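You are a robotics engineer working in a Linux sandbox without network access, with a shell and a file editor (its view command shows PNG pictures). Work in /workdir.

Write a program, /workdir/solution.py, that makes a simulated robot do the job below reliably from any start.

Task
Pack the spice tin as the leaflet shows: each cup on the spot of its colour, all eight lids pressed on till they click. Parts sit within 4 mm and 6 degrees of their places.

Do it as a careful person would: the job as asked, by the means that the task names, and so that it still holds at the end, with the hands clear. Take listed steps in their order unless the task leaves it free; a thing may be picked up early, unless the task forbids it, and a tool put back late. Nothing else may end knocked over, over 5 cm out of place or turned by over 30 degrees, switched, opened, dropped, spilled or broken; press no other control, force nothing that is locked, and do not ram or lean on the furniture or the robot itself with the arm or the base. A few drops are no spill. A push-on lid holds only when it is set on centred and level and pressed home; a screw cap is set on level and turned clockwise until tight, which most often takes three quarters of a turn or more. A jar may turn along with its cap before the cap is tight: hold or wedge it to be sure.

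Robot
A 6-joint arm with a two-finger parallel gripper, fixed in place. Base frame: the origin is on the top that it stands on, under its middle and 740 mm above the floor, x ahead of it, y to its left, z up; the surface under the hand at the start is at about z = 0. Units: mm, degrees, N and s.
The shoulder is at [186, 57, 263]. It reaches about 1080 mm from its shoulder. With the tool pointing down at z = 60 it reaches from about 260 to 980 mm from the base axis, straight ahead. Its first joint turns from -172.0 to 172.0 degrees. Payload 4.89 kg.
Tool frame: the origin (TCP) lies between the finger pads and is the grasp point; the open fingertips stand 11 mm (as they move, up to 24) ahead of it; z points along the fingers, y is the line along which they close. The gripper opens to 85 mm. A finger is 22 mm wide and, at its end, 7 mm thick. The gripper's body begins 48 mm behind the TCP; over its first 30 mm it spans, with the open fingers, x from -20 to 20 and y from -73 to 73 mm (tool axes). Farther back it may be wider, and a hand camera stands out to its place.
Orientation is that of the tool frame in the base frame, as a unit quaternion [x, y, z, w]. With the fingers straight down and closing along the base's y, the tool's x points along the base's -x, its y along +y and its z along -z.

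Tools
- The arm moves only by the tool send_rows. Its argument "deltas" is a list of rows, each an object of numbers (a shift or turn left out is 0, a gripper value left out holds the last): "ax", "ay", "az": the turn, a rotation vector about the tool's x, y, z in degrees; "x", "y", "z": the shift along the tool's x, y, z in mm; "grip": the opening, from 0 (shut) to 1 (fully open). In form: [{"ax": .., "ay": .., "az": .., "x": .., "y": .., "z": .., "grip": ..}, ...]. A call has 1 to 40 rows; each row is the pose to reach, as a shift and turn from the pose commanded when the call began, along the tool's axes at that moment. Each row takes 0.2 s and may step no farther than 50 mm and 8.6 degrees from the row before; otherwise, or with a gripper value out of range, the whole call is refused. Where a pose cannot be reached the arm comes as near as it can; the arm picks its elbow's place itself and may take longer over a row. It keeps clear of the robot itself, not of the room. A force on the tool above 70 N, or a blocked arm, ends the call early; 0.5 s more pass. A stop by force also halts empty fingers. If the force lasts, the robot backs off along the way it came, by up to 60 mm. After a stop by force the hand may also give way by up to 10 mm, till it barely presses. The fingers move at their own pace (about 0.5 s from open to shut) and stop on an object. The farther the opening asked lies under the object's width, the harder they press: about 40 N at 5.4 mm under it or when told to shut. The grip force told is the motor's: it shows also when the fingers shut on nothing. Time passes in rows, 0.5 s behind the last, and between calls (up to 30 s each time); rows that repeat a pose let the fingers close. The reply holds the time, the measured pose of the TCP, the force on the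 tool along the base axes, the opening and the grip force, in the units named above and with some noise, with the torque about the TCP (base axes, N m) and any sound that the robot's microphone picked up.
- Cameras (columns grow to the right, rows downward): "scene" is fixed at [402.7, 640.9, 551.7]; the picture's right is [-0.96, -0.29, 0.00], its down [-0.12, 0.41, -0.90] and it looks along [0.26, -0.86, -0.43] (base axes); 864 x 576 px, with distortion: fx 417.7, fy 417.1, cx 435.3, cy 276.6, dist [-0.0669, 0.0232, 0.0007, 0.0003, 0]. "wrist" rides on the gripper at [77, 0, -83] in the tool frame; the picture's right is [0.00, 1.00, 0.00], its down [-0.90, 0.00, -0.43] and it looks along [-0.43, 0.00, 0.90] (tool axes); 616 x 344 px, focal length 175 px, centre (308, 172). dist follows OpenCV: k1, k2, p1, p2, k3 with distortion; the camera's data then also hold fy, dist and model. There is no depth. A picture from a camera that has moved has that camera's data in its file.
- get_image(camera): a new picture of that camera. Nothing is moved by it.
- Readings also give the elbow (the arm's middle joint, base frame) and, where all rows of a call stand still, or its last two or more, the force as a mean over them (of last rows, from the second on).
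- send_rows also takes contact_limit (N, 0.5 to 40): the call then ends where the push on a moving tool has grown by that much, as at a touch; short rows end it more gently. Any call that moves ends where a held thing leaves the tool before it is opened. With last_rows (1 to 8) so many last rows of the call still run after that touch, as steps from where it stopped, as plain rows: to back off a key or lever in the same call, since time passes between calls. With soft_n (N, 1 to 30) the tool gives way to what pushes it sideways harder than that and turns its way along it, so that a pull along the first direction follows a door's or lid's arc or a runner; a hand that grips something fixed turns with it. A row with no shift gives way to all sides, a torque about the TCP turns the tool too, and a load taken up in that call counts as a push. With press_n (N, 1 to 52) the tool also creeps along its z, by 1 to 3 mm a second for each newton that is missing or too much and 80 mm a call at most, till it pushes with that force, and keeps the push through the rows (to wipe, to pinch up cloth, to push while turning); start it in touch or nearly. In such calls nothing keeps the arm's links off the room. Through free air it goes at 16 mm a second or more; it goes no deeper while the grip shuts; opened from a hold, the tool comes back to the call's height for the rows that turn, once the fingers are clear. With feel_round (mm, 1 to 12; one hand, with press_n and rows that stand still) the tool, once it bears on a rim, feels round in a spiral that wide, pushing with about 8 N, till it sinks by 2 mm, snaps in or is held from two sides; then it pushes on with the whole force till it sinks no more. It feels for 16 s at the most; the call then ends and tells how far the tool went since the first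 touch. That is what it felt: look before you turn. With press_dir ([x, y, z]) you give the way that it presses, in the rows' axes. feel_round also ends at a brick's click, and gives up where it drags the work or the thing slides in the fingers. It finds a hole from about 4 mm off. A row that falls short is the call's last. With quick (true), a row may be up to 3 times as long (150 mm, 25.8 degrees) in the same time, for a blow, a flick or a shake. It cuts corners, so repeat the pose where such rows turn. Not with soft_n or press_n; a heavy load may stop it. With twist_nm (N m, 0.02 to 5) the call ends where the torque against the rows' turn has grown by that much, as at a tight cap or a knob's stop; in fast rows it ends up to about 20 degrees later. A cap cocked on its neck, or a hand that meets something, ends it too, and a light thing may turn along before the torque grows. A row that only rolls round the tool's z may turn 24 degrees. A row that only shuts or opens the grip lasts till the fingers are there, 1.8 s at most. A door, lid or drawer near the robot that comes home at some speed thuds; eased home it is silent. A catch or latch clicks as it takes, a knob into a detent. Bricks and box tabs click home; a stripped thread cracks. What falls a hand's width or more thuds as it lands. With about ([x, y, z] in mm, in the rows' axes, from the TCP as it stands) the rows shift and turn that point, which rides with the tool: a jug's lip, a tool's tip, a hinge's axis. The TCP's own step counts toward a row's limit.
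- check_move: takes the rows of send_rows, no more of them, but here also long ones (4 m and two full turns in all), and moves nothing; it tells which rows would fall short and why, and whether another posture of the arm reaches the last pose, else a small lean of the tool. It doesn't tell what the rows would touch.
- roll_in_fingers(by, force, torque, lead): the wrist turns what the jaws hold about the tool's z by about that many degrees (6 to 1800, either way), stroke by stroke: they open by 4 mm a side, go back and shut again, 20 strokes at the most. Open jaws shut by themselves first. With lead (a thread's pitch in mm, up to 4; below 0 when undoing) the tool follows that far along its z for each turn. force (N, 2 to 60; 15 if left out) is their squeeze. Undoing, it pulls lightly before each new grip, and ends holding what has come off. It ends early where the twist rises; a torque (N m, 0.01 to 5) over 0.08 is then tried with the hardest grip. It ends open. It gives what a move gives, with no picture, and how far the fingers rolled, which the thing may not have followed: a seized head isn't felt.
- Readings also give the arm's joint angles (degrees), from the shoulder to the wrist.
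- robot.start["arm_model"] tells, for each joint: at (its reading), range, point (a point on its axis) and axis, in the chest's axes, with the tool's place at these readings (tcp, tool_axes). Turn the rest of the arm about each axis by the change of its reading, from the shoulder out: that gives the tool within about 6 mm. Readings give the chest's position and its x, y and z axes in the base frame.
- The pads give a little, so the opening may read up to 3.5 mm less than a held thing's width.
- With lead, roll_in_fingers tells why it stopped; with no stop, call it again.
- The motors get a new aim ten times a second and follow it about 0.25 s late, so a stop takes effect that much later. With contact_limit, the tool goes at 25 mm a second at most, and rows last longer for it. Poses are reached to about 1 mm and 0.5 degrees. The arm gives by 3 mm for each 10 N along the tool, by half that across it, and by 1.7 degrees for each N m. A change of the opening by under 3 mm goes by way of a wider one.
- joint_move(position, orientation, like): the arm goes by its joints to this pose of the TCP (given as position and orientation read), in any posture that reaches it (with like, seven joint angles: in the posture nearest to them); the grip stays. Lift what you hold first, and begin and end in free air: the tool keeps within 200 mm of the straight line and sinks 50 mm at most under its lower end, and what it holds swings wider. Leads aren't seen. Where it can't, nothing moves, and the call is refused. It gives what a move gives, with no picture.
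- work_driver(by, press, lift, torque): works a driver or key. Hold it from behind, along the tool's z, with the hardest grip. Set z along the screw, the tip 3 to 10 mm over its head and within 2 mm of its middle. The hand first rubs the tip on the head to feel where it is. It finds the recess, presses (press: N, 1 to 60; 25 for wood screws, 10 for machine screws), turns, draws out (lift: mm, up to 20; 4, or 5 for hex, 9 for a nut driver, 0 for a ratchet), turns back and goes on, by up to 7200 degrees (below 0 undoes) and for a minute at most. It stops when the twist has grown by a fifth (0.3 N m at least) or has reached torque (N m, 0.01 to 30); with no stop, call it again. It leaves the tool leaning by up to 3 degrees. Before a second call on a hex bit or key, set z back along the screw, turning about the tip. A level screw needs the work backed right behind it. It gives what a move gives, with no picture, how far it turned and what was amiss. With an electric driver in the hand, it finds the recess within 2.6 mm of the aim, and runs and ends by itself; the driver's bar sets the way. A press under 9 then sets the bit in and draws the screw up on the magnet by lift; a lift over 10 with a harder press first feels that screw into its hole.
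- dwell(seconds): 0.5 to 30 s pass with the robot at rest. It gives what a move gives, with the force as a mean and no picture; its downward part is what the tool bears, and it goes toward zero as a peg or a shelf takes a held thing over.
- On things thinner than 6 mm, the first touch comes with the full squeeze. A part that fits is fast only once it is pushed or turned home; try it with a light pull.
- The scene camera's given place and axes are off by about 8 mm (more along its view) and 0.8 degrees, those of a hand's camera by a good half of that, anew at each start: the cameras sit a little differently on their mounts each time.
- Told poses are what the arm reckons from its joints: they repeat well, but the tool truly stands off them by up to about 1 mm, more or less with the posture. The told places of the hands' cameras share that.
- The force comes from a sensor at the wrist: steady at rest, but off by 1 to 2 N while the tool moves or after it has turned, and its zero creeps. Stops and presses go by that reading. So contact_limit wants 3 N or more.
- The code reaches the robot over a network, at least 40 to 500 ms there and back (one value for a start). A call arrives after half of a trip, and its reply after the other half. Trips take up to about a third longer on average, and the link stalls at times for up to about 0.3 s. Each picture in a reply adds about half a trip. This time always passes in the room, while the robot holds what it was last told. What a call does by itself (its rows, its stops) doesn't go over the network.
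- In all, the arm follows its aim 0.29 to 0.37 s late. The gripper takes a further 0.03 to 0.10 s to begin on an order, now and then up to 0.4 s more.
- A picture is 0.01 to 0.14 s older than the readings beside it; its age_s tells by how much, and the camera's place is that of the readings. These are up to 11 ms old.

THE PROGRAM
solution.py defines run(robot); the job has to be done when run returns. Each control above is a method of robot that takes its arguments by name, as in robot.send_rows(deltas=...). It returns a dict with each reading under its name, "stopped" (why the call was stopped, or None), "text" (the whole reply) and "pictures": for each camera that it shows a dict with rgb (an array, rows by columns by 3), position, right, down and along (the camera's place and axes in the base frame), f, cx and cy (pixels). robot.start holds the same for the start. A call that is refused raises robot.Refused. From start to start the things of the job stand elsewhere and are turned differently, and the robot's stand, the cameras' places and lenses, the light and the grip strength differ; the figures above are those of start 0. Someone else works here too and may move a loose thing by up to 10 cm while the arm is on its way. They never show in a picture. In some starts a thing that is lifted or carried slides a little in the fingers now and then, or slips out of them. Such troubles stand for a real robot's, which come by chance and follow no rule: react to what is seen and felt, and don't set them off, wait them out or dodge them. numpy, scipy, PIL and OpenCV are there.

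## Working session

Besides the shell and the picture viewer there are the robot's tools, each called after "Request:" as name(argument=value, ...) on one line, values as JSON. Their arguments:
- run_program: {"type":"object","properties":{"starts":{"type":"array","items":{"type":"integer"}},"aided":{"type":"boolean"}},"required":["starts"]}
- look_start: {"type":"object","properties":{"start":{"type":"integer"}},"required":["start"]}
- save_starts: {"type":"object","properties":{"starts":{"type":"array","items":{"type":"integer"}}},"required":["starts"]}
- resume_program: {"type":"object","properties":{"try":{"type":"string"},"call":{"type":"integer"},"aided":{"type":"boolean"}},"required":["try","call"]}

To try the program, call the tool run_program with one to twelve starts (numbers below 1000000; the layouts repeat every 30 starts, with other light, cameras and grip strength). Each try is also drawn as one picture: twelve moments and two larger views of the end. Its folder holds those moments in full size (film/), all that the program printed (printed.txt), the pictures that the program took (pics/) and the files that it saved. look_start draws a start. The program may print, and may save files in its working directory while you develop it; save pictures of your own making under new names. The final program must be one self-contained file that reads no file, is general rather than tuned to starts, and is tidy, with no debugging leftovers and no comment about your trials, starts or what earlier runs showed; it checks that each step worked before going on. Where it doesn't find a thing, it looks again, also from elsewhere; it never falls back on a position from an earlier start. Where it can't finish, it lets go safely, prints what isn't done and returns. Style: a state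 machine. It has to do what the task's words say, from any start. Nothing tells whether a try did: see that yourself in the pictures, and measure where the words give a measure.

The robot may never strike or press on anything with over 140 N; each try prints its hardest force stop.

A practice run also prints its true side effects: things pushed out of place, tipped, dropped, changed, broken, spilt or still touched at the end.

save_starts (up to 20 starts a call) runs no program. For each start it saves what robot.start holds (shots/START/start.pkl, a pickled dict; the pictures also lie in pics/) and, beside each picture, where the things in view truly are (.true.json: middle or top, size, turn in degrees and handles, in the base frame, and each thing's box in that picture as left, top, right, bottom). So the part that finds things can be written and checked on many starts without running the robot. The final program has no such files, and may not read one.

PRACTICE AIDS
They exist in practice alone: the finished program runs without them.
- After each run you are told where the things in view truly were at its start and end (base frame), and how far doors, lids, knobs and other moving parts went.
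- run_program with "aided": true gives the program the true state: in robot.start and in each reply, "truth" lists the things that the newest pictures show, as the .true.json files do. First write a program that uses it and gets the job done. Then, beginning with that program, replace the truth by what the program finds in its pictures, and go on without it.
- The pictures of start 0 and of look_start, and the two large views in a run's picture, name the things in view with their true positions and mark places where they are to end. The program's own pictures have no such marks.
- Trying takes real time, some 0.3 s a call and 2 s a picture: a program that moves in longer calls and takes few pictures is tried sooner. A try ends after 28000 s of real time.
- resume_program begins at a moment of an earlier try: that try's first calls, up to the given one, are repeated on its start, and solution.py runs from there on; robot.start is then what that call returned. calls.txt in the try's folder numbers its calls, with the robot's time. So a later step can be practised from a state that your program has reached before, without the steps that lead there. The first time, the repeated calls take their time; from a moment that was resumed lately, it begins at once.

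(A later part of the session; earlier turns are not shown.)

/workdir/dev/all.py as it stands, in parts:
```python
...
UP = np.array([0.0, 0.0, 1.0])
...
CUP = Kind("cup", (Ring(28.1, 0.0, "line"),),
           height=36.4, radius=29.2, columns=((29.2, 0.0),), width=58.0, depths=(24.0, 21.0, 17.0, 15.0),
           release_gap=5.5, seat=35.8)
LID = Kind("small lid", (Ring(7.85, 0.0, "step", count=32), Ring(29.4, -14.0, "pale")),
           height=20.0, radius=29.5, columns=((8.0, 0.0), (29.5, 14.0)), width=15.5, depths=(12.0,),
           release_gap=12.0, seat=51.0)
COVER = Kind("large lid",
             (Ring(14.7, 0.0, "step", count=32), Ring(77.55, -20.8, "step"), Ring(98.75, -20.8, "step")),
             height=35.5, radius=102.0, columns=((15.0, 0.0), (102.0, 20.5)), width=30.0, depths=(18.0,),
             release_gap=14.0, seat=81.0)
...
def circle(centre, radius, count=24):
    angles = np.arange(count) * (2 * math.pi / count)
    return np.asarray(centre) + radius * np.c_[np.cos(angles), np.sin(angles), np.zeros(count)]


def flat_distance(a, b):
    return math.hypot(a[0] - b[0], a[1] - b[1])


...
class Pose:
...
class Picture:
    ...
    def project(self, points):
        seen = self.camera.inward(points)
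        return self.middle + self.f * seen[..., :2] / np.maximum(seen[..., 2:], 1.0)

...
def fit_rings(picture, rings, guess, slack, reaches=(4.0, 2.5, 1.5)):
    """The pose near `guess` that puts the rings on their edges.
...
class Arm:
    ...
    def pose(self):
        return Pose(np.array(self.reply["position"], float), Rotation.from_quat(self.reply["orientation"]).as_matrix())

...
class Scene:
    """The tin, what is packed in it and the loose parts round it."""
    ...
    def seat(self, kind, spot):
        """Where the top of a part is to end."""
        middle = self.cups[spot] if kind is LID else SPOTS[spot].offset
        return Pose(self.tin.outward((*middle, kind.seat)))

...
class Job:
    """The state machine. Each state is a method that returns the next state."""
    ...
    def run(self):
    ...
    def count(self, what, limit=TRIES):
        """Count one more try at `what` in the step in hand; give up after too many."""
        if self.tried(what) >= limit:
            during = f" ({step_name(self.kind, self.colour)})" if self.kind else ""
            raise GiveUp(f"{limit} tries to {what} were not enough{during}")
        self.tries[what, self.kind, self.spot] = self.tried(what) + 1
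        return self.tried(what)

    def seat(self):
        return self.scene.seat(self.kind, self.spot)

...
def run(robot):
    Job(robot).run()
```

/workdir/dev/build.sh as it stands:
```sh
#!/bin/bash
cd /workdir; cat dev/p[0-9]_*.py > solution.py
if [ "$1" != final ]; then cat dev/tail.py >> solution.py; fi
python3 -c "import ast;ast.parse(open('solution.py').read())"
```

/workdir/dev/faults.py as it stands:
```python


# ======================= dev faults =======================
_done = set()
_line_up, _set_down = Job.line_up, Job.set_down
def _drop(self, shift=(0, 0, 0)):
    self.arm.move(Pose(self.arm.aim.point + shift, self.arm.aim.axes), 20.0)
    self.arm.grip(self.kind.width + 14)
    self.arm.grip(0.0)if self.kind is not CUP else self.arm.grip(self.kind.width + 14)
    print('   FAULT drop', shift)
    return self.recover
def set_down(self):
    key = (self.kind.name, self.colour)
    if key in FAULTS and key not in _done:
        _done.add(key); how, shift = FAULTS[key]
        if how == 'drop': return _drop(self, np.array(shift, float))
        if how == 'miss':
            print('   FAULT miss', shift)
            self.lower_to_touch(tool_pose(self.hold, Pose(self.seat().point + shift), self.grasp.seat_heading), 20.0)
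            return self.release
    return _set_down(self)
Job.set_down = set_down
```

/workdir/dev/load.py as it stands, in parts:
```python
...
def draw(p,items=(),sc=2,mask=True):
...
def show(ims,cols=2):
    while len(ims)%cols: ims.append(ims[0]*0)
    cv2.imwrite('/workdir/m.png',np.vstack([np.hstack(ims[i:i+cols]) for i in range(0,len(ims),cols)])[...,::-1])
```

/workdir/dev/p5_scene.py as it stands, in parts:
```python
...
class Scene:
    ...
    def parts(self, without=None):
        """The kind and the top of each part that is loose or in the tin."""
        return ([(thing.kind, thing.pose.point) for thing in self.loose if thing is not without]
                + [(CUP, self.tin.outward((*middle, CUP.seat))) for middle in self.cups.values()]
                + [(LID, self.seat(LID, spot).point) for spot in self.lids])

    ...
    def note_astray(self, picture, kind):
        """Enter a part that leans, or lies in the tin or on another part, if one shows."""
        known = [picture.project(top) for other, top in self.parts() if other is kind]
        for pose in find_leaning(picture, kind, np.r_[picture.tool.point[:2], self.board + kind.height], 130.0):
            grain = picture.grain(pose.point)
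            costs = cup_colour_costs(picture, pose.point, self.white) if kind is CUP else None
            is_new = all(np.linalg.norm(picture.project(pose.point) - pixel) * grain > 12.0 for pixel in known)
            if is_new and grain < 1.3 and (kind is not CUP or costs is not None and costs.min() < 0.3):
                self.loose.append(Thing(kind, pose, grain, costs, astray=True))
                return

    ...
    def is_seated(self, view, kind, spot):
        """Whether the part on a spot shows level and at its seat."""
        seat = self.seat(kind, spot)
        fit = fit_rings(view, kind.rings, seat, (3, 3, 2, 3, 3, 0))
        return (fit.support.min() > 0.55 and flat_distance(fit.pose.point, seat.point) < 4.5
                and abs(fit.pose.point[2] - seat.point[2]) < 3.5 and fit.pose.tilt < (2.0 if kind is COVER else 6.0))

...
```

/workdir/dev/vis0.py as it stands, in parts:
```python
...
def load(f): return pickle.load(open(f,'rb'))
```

View /workdir/m.png

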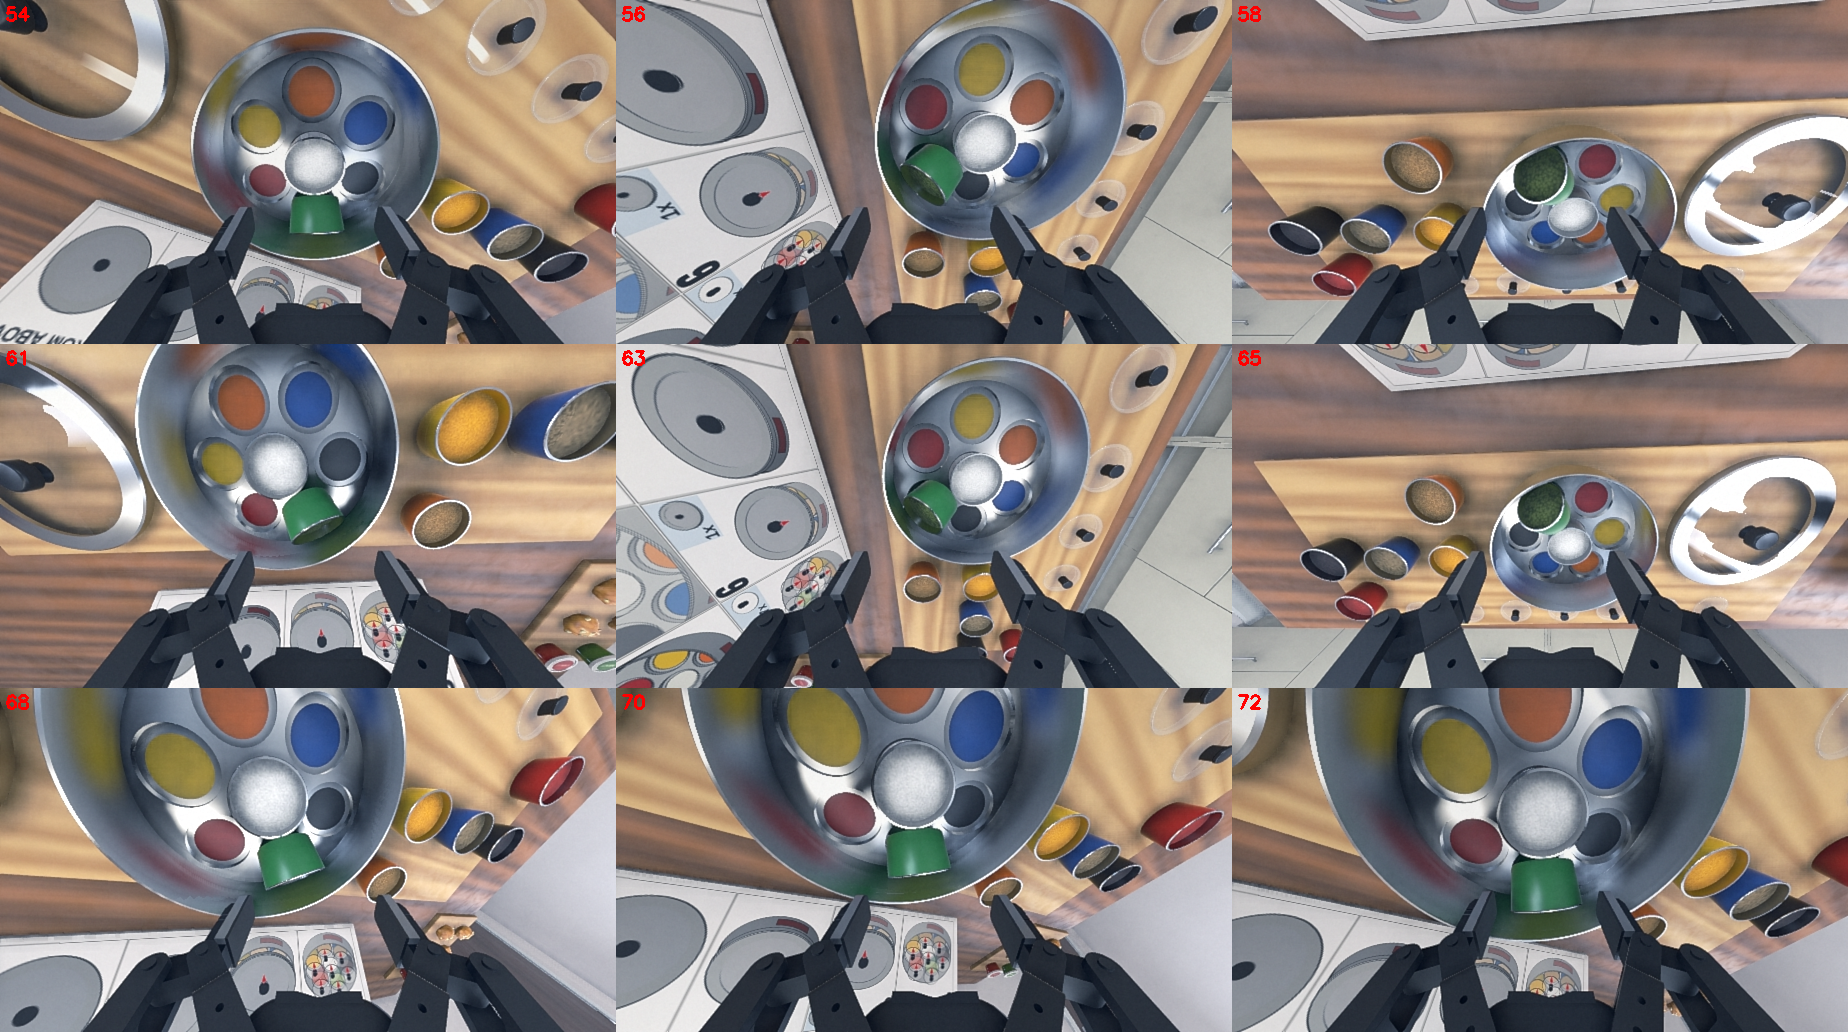

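```bash
cd /workdir; cat > dev/replay.py <<'EOF'
exec(open('/workdir/dev/load.py').read())
class Out(Exception): pass
class Fake:
    class Refused(Exception): pass
    def __init__(s,d):
        s.L=pickle.load(open(d+'/log.pkl','rb')); s.start=s.L[0][2]; s.n=0; s.truth=None
    def nxt(s,k):
        s.n+=1
        if s.n>=len(s.L) or s.L[s.n][0]!=k: raise Out(f'out of step at {s.n}')
        return s.L[s.n][2]
    def send_rows(s,**kw): return s.nxt('send_rows')
    def get_image(s,**kw):
        o=s.nxt('get_image'); t=o.get('truth'); s.truth=t['things'] if isinstance(t,dict) else t
        return o
EOF
cat > dev/t13.py <<'EOF'
exec(open('/workdir/dev/replay.py').read())
import copy
store=[]
_is=Scene.is_seated
def is_seated(self,view,kind,spot):
    r=_is(self,view,kind,spot)
    store.append((d,R.n,kind.name,spot,self.seat(kind,spot).point,view.rgb.astype(np.uint8),view.camera.point,view.camera.axes,view.clear,view.f,view.middle,r,R.truth))
    return r
Scene.is_seated=is_seated
_sd=Job.set_down
for d in sys.argv[1:]:
    Job.set_down=_sd
    if '013_' in d:
        exec(open('/workdir/dev/faults.py').read())
        FAULTS={('cup','green'):('miss',(-6,7,0)), ('cup','yellow'):('drop',(0,0,0)), ('small lid','green'):('drop',(8,5,0)), ('small lid','blue'):('miss',(-7,-4,0)), ('large lid',None):('miss',(9,5,0))}
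    R=Fake(d)
    try: Job(R).run()
    except Out as e: print(d,e)
pickle.dump(store,open('/workdir/dev/seated_%d.pkl'%len(sys.argv),'wb'))
EOF
(python3 dev/t13.py runs/012_start17 runs/012_start18 & python3 dev/t13.py runs/013_start19 runs/012_start13 runs/012_start14; wait)
cat > dev/t14.py <<'EOF'
exec(open('/workdir/dev/load.py').read())
S=sum([pickle.load(open(f,'rb')) for f in glob.glob('/workdir/dev/seated_*.pkl')],[])
def mk(e):
    v=object.__new__(Picture); v.rgb=e[5].astype(np.float32); v.camera=Pose(e[6],e[7]); v.clear=e[8]; v.f=e[9]; v.middle=e[10]; return v
for K in (LID,COVER,CUP):
    rows=[]
    for e in S:
        if e[2]!=K.name: continue
        v=mk(e); seat=Pose(e[4]); fit=fit_rings(v,K.rings,seat,(3,3,2,3,3,0))
        rows.append([*fit.support,flat_distance(fit.pose.point,seat.point),fit.pose.point[2]-seat.point[2],fit.pose.tilt])
        if K is not CUP or not e[11]: print(e[0][5:],e[1],K.name,e[3],e[11],np.array(rows[-1]),fit.in_view)
    rows=np.array(rows); print(K.name,len(rows),'min',rows.min(0),'max',rows.max(0))
EOF
python3 dev/t14.py
```

```text
The tin is packed: seven cups on their spots, and all eight lids clicked.
The tin is packed: seven cups on their spots, and all eight lids clicked.
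   FAULT miss (-6, 7, 0)
   FAULT drop [0. 0. 0.]
   FAULT drop [8. 5. 0.]
   FAULT miss (-7, -4, 0)
   FAULT miss (9, 5, 0)
The tin is packed: seven cups on their spots, and all eight lids clicked.
The tin is packed: seven cups on their spots, and all eight lids clicked.
The tin is packed: seven cups on their spots, and all eight lids clicked.
012_start17 184 small lid 0 True [ 0.88  0.89  1.11 -0.37  0.39] [1. 1.]
012_start17 202 small lid 6 True [ 0.76  0.98  0.39 -0.53  1.05] [0.53 0.83]
012_start17 220 small lid 5 True [ 0.91  1.    1.2  -1.02  2.3 ] [1. 1.]
012_start17 238 small lid 4 True [ 0.97  0.95  0.41 -0.8   0.19] [1. 1.]
012_start17 256 small lid 3 True [ 0.94  1.    0.53 -1.18  1.44] [1. 1.]
012_start17 274 small lid 2 True [ 0.95  1.    0.13 -0.13  0.73] [0.62 0.84]
012_start17 292 small lid 1 True [ 0.94  1.    0.14 -0.    1.37] [1. 1.]
012_start18 171 small lid 0 True [ 0.88  0.94  0.2  -0.11  0.22] [1. 1.]
012_start18 189 small lid 6 True [0.83 0.98 0.47 0.17 1.02] [0.72 0.86]
012_start18 207 small lid 5 True [ 0.94  0.94  0.39 -0.37  1.33] [1. 1.]
012_start18 225 small lid 4 True [ 1.    0.98  0.39 -0.44  0.61] [1. 1.]
012_start18 243 small lid 3 True [ 0.88  1.    0.09 -0.13  0.91] [1. 1.]
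012_start18 261 small lid 2 True [0.9  1.   0.94 0.29 1.18] [0.62 0.83]
012_start18 279 small lid 1 True [0.84 1.   1.41 0.93 1.59] [1. 1.]
013_start19 208 small lid 0 True [ 0.94  0.97  0.97 -0.6   0.38] [1. 1.]
013_start19 240 small lid 6 True [ 0.94  1.    0.61 -0.36  0.61] [1. 1.]
013_start19 258 small lid 5 True [ 0.94  0.98  0.79 -1.19  1.49] [1. 1.]
013_start19 276 small lid 4 True [ 1.    0.94  0.2  -0.83  0.44] [1. 1.]
013_start19 294 small lid 3 True [ 0.91  0.98  0.83 -0.87  1.04] [1. 1.]
013_start19 311 small lid 2 True [ 0.59  0.91  0.27 -1.11  0.96] [0.69 0.84]
013_start19 329 small lid 1 True [0.97 1.   0.84 0.2  1.43] [1. 1.]
012_start13 181 small lid 0 True [ 0.94  0.92  0.62 -0.59  0.34] [1. 1.]
012_start13 199 small lid 6 True [ 0.75  0.98  0.47 -0.49  1.77] [0.75 0.86]
012_start13 251 small lid 5 True [ 0.91  0.98  0.97 -0.84  2.37] [1. 1.]
012_start13 269 small lid 4 True [ 0.97  0.95  0.1  -0.74  0.38] [1. 1.]
012_start13 287 small lid 3 True [ 0.94  0.86  0.58 -1.5   1.83] [1. 1.]
012_start13 305 small lid 2 True [ 0.87  1.    0.35 -0.51  1.3 ] [0.72 0.84]
012_start13 323 small lid 1 True [ 0.84  0.98  0.67 -0.11  1.28] [1. 1.]
012_start14 164 small lid 0 True [ 0.91  0.97  0.45 -0.42  0.21] [1. 1.]
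012_start14 182 small lid 6 True [ 0.79  0.96  0.49 -0.35  1.01] [0.59 0.83]
012_start14 200 small lid 5 True [ 0.94  0.95  0.74 -1.11  1.77] [1. 1.]
012_start14 218 small lid 4 True [ 1.    0.95  0.19 -0.98  0.36] [1. 1.]
012_start14 236 small lid 3 True [ 0.94  1.    0.44 -0.62  1.01] [1. 1.]
012_start14 254 small lid 2 True [ 0.89  1.    0.29 -0.38  0.79] [0.56 0.84]
012_start14 272 small lid 1 True [0.94 1.   0.44 0.1  0.95] [1. 1.]
small lid 35 min [ 0.59  0.86  0.09 -1.5   0.19] max [1.   1.   1.41 0.93 2.37]
012_start17 310 large lid 0 True [ 0.75  0.98  0.98  0.38 -0.42  0.14] [1.   0.86 0.88]
012_start18 297 large lid 0 True [ 0.66  0.96  0.95  0.07 -0.34  0.35] [1.   0.89 0.86]
013_start19 346 large lid 0 False [ 0.31  0.15  0.18  1.66 -1.3   1.57] [1.   0.92 0.89]
013_start19 348 large lid 0 False [ 0.31  0.15  0.29  1.17 -1.87  1.15] [1.   0.94 0.88]
013_start19 350 large lid 0 False [ 0.31  0.15  0.25  1.16 -1.22  2.96] [1.   0.92 0.88]
013_start19 353 large lid 0 False [0.28 0.38 0.53 1.69 2.33 2.66] [1.   0.91 0.86]
013_start19 374 large lid 0 True [ 0.56  0.98  0.98  0.77 -0.49  0.05] [1.   0.88 0.86]
012_start13 341 large lid 0 True [ 0.75  0.98  0.98  0.64 -0.67  0.45] [1.   0.92 0.88]
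012_start14 300 large lid 0 True [ 0.75  0.84  0.96  0.17 -0.38  0.2 ] [1.   0.88 0.84]
large lid 9 min [ 0.28  0.15  0.18  0.07 -1.87  0.05] max [0.75 0.98 0.98 1.69 2.33 2.96]
013_start19 58 cup 6 False [1.   0.37 0.82 8.54] [1.]
013_start19 60 cup 6 False [1.   1.34 0.67 6.89] [1.]
013_start19 62 cup 6 False [ 0.45  1.17 -0.38  1.25] [1.]
013_start19 65 cup 6 False [0.92 0.91 0.37 7.31] [1.]
cup 250 min [ 0.45  0.1  -1.65  0.02] max [1.   2.67 1.99 8.54]
```

```bash
cd /workdir; cat > dev/t14.py <<'EOF'
exec(open('/workdir/dev/load.py').read())
S=sum([pickle.load(open(f,'rb')) for f in glob.glob('/workdir/dev/seated_*.pkl')],[])
def mk(e):
    v=object.__new__(Picture); v.rgb=e[5].astype(np.float32); v.camera=Pose(e[6],e[7]); v.clear=e[8]; v.f=e[9]; v.middle=e[10]; return v
for K in (LID,COVER,CUP):
    rows=[]; t0=time.time()
    for e in S:
        if e[2]!=K.name: continue
        v=mk(e); seat=Pose(e[4])
        fits=[fit_rings(v,K.rings,Pose(p),(3,3,2,3,3,0)) for p in [seat.point,*circle(seat.point,6.0,5)]]
        fit=max(fits,key=lambda f:f.support.mean()-0.05*(f is not fits[0]))
        r=[fit.support.mean(),flat_distance(fit.pose.point,seat.point),fit.pose.point[2]-seat.point[2],fit.pose.tilt]
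        bad=not e[11] or (e[1]==311 and '19' in e[0])
        if bad or fit is not fits[0] or r[0]<0.7: print(e[0][5:],e[1],K.name,e[3],'BAD' if bad else '',np.array(r),fits[0].support)
        if not bad: rows.append(r)
    rows=np.array(rows); print(K.name,len(rows),'min',rows.min(0),'max',rows.max(0),(time.time()-t0)/len(rows))
EOF
python3 dev/t14.py
```

```text
013_start19 311 small lid 2 BAD [ 0.75  0.27 -1.11  0.96] [0.59 0.91]
small lid 34 min [ 0.87  0.09 -1.5   0.19] max [0.99 1.41 0.93 2.37] 0.03330244737512925
013_start19 346 large lid 0 BAD [0.37 6.07 1.66 1.27] [0.31 0.15 0.18]
013_start19 348 large lid 0 BAD [0.33 5.51 0.92 1.84] [0.31 0.15 0.29]
013_start19 350 large lid 0 BAD [0.46 5.47 2.05 1.73] [0.31 0.15 0.25]
013_start19 353 large lid 0 BAD [0.4  1.69 2.33 2.66] [0.28 0.38 0.53]
large lid 5 min [ 0.84  0.07 -0.67  0.05] max [ 0.91  0.77 -0.34  0.45] 0.0806687355041504
012_start17 58 cup 0  [ 0.91  2.88 -1.69  3.34] [0.78]
012_start17 112 cup 0  [ 0.89  2.79 -1.84  2.81] [0.7]
012_start17 166 cup 0  [ 0.95  2.49 -1.58  3.2 ] [0.75]
012_start18 56 cup 0  [ 0.86  2.01 -1.5   3.24] [0.67]
012_start18 153 cup 0  [ 0.62  0.5  -0.32  0.91] [0.62]
013_start19 58 cup 6 BAD [1.   0.37 0.82 8.54] [1.]
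013_start19 60 cup 6 BAD [1.   1.34 0.67 6.89] [1.]
013_start19 62 cup 6 BAD [0.58 3.02 2.11 5.07] [0.45]
013_start19 65 cup 6 BAD [0.92 0.91 0.37 7.31] [0.92]
013_start19 311 cup 1 BAD [ 0.98  1.16 -0.51  0.16] [0.98]
012_start13 38 cup 0  [ 0.86  2.56 -1.48  3.12] [0.75]
012_start13 56 cup 0  [ 0.91  2.07 -0.77  2.69] [0.78]
012_start13 102 cup 0  [ 0.94  2.48 -1.4   3.07] [0.69]
012_start13 163 cup 0  [0.69 1.06 0.35 3.03] [0.69]
012_start14 56 cup 0  [ 0.91  1.54 -1.07  3.46] [0.75]
012_start14 74 cup 0  [ 0.67  0.62 -0.87  3.09] [0.67]
012_start14 110 cup 4  [ 0.94  0.55 -1.09  2.77] [0.81]
cup 245 min [ 0.62  0.1  -1.84  0.02] max [1.   2.88 1.99 3.53] 0.029707403572238222
```

```bash
cd /workdir; cat > dev/t15.py <<'EOF'
exec(open('/workdir/dev/load.py').read())
S=sum([pickle.load(open(f,'rb')) for f in glob.glob('/workdir/dev/seated_*.pkl')],[])
def mk(e):
    v=object.__new__(Picture); v.rgb=e[5].astype(np.float32); v.camera=Pose(e[6],e[7]); v.clear=e[8]; v.f=e[9]; v.middle=e[10]; return v
ims=[]
for e in S:
    if (e[2]=='small lid' and e[3]==2 and ('19' in e[0] or '18' in e[0])) or (e[2]=='large lid' and e[1] in (374,)):
        K=LID if e[2]=='small lid' else COVER
        v=mk(e); seat=Pose(e[4]); fit=fit_rings(v,K.rings,seat,(3,3,2,3,3,0))
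        c=v.project(seat.point).astype(int)*6
        for it in ([],[(K.rings,fit.pose)]):
            im=draw(v,it,sc=6); im=cv2.copyMakeBorder(im,300,300,300,300,0); ims.append(im[c[1]:c[1]+600,c[0]:c[0]+600])
show([ims[i] for i in (0,2,4,1,3,5)],3)
EOF
python3 dev/t15.py
```

```text
(no output)
```

View /workdir/m.png

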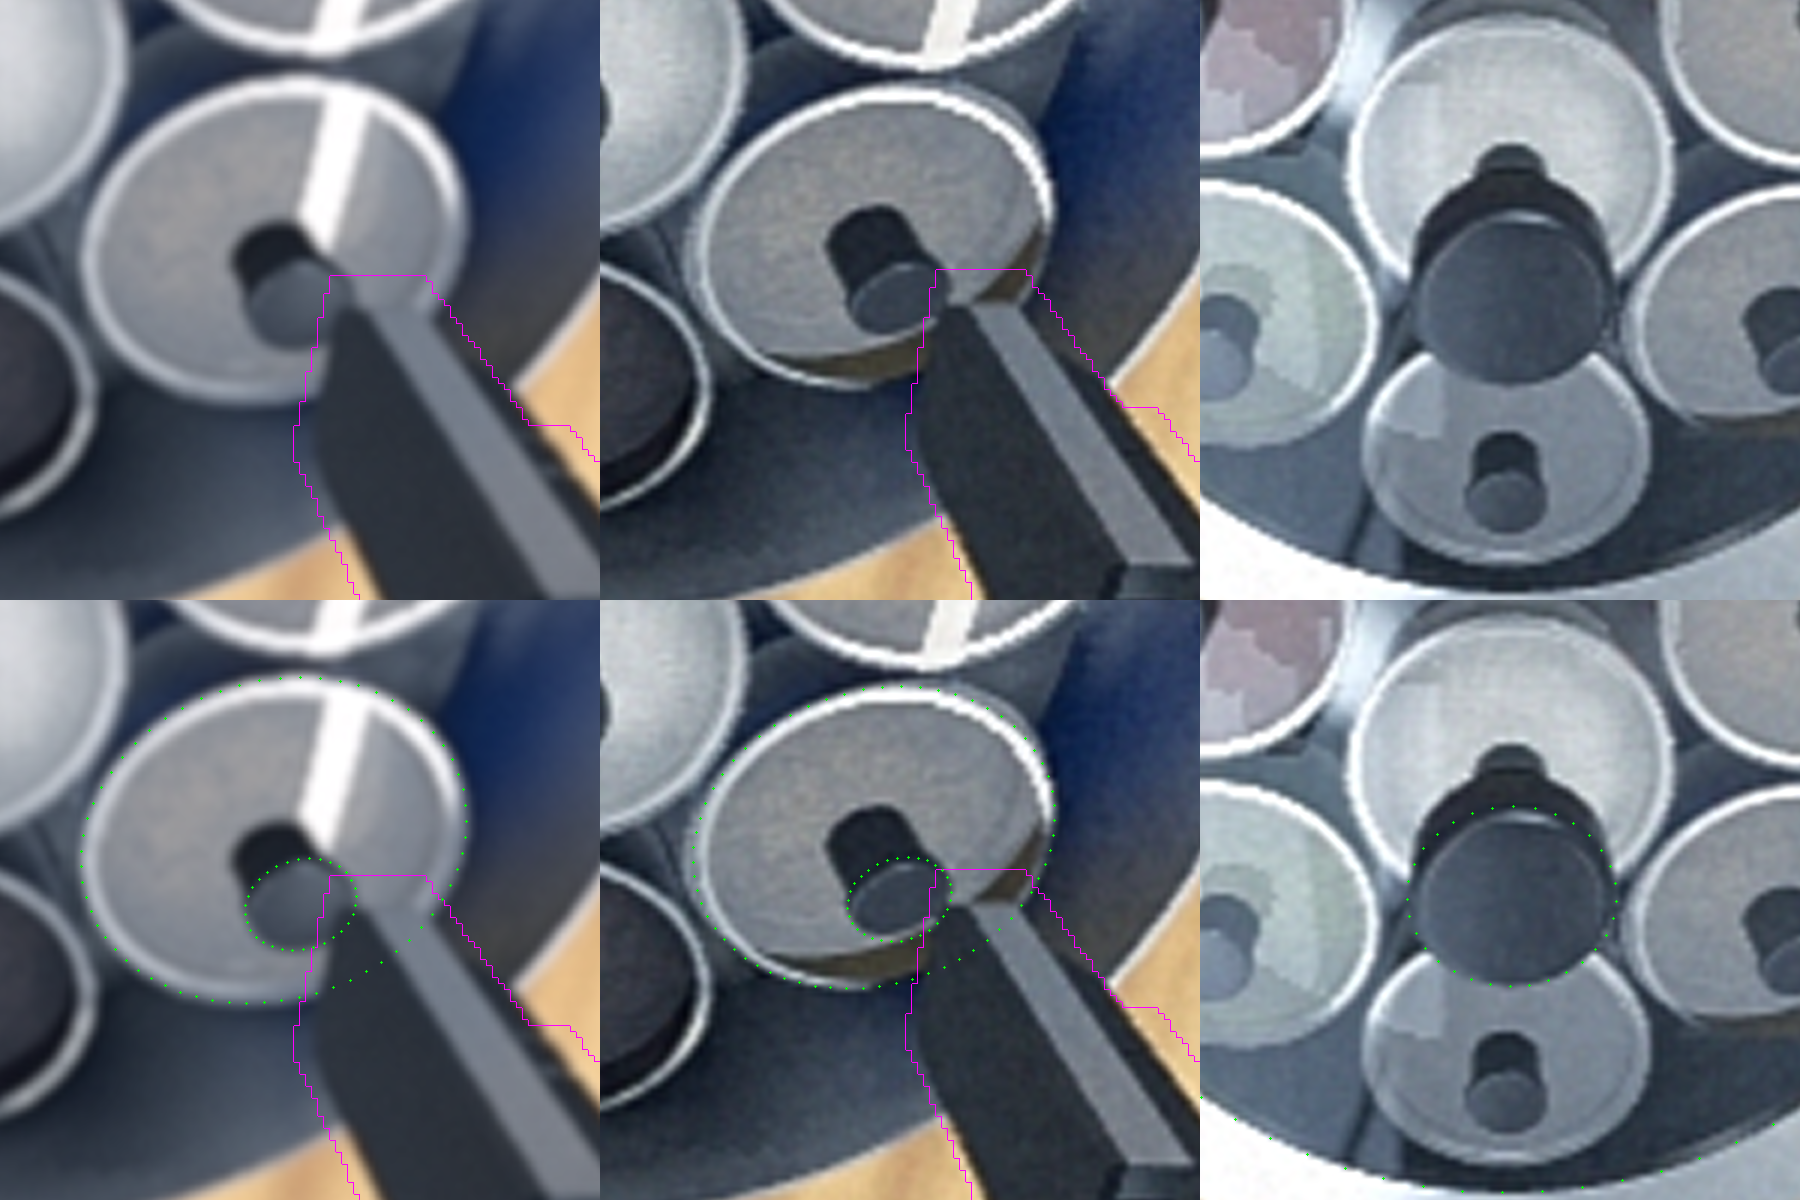

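```bash
cd /workdir; python3 - <<'EOF'
def sub(path, old, new):
    s = open(path).read()
    assert s.count(old) == 1, (path, old, s.count(old))
    open(path, 'w').write(s.replace(old, new))
sub('dev/p5_scene.py', "return (fit.support.min() > 0.55 and flat_distance(fit.pose.point, seat.point) < 4.5", "return (fit.support.mean() > 0.55 and flat_distance(fit.pose.point, seat.point) < 4.5")
sub('dev/p5_scene.py', '''        known = [picture.project(top) for other, top in self.parts() if other is kind]
''', '''        known = [picture.project(top - other.columns[-1][1] * UP * (other is not kind))
                 for other, top in self.parts() if other is kind or kind is CUP]
''')
EOF
dev/build.sh
```

```text
(no output)
```

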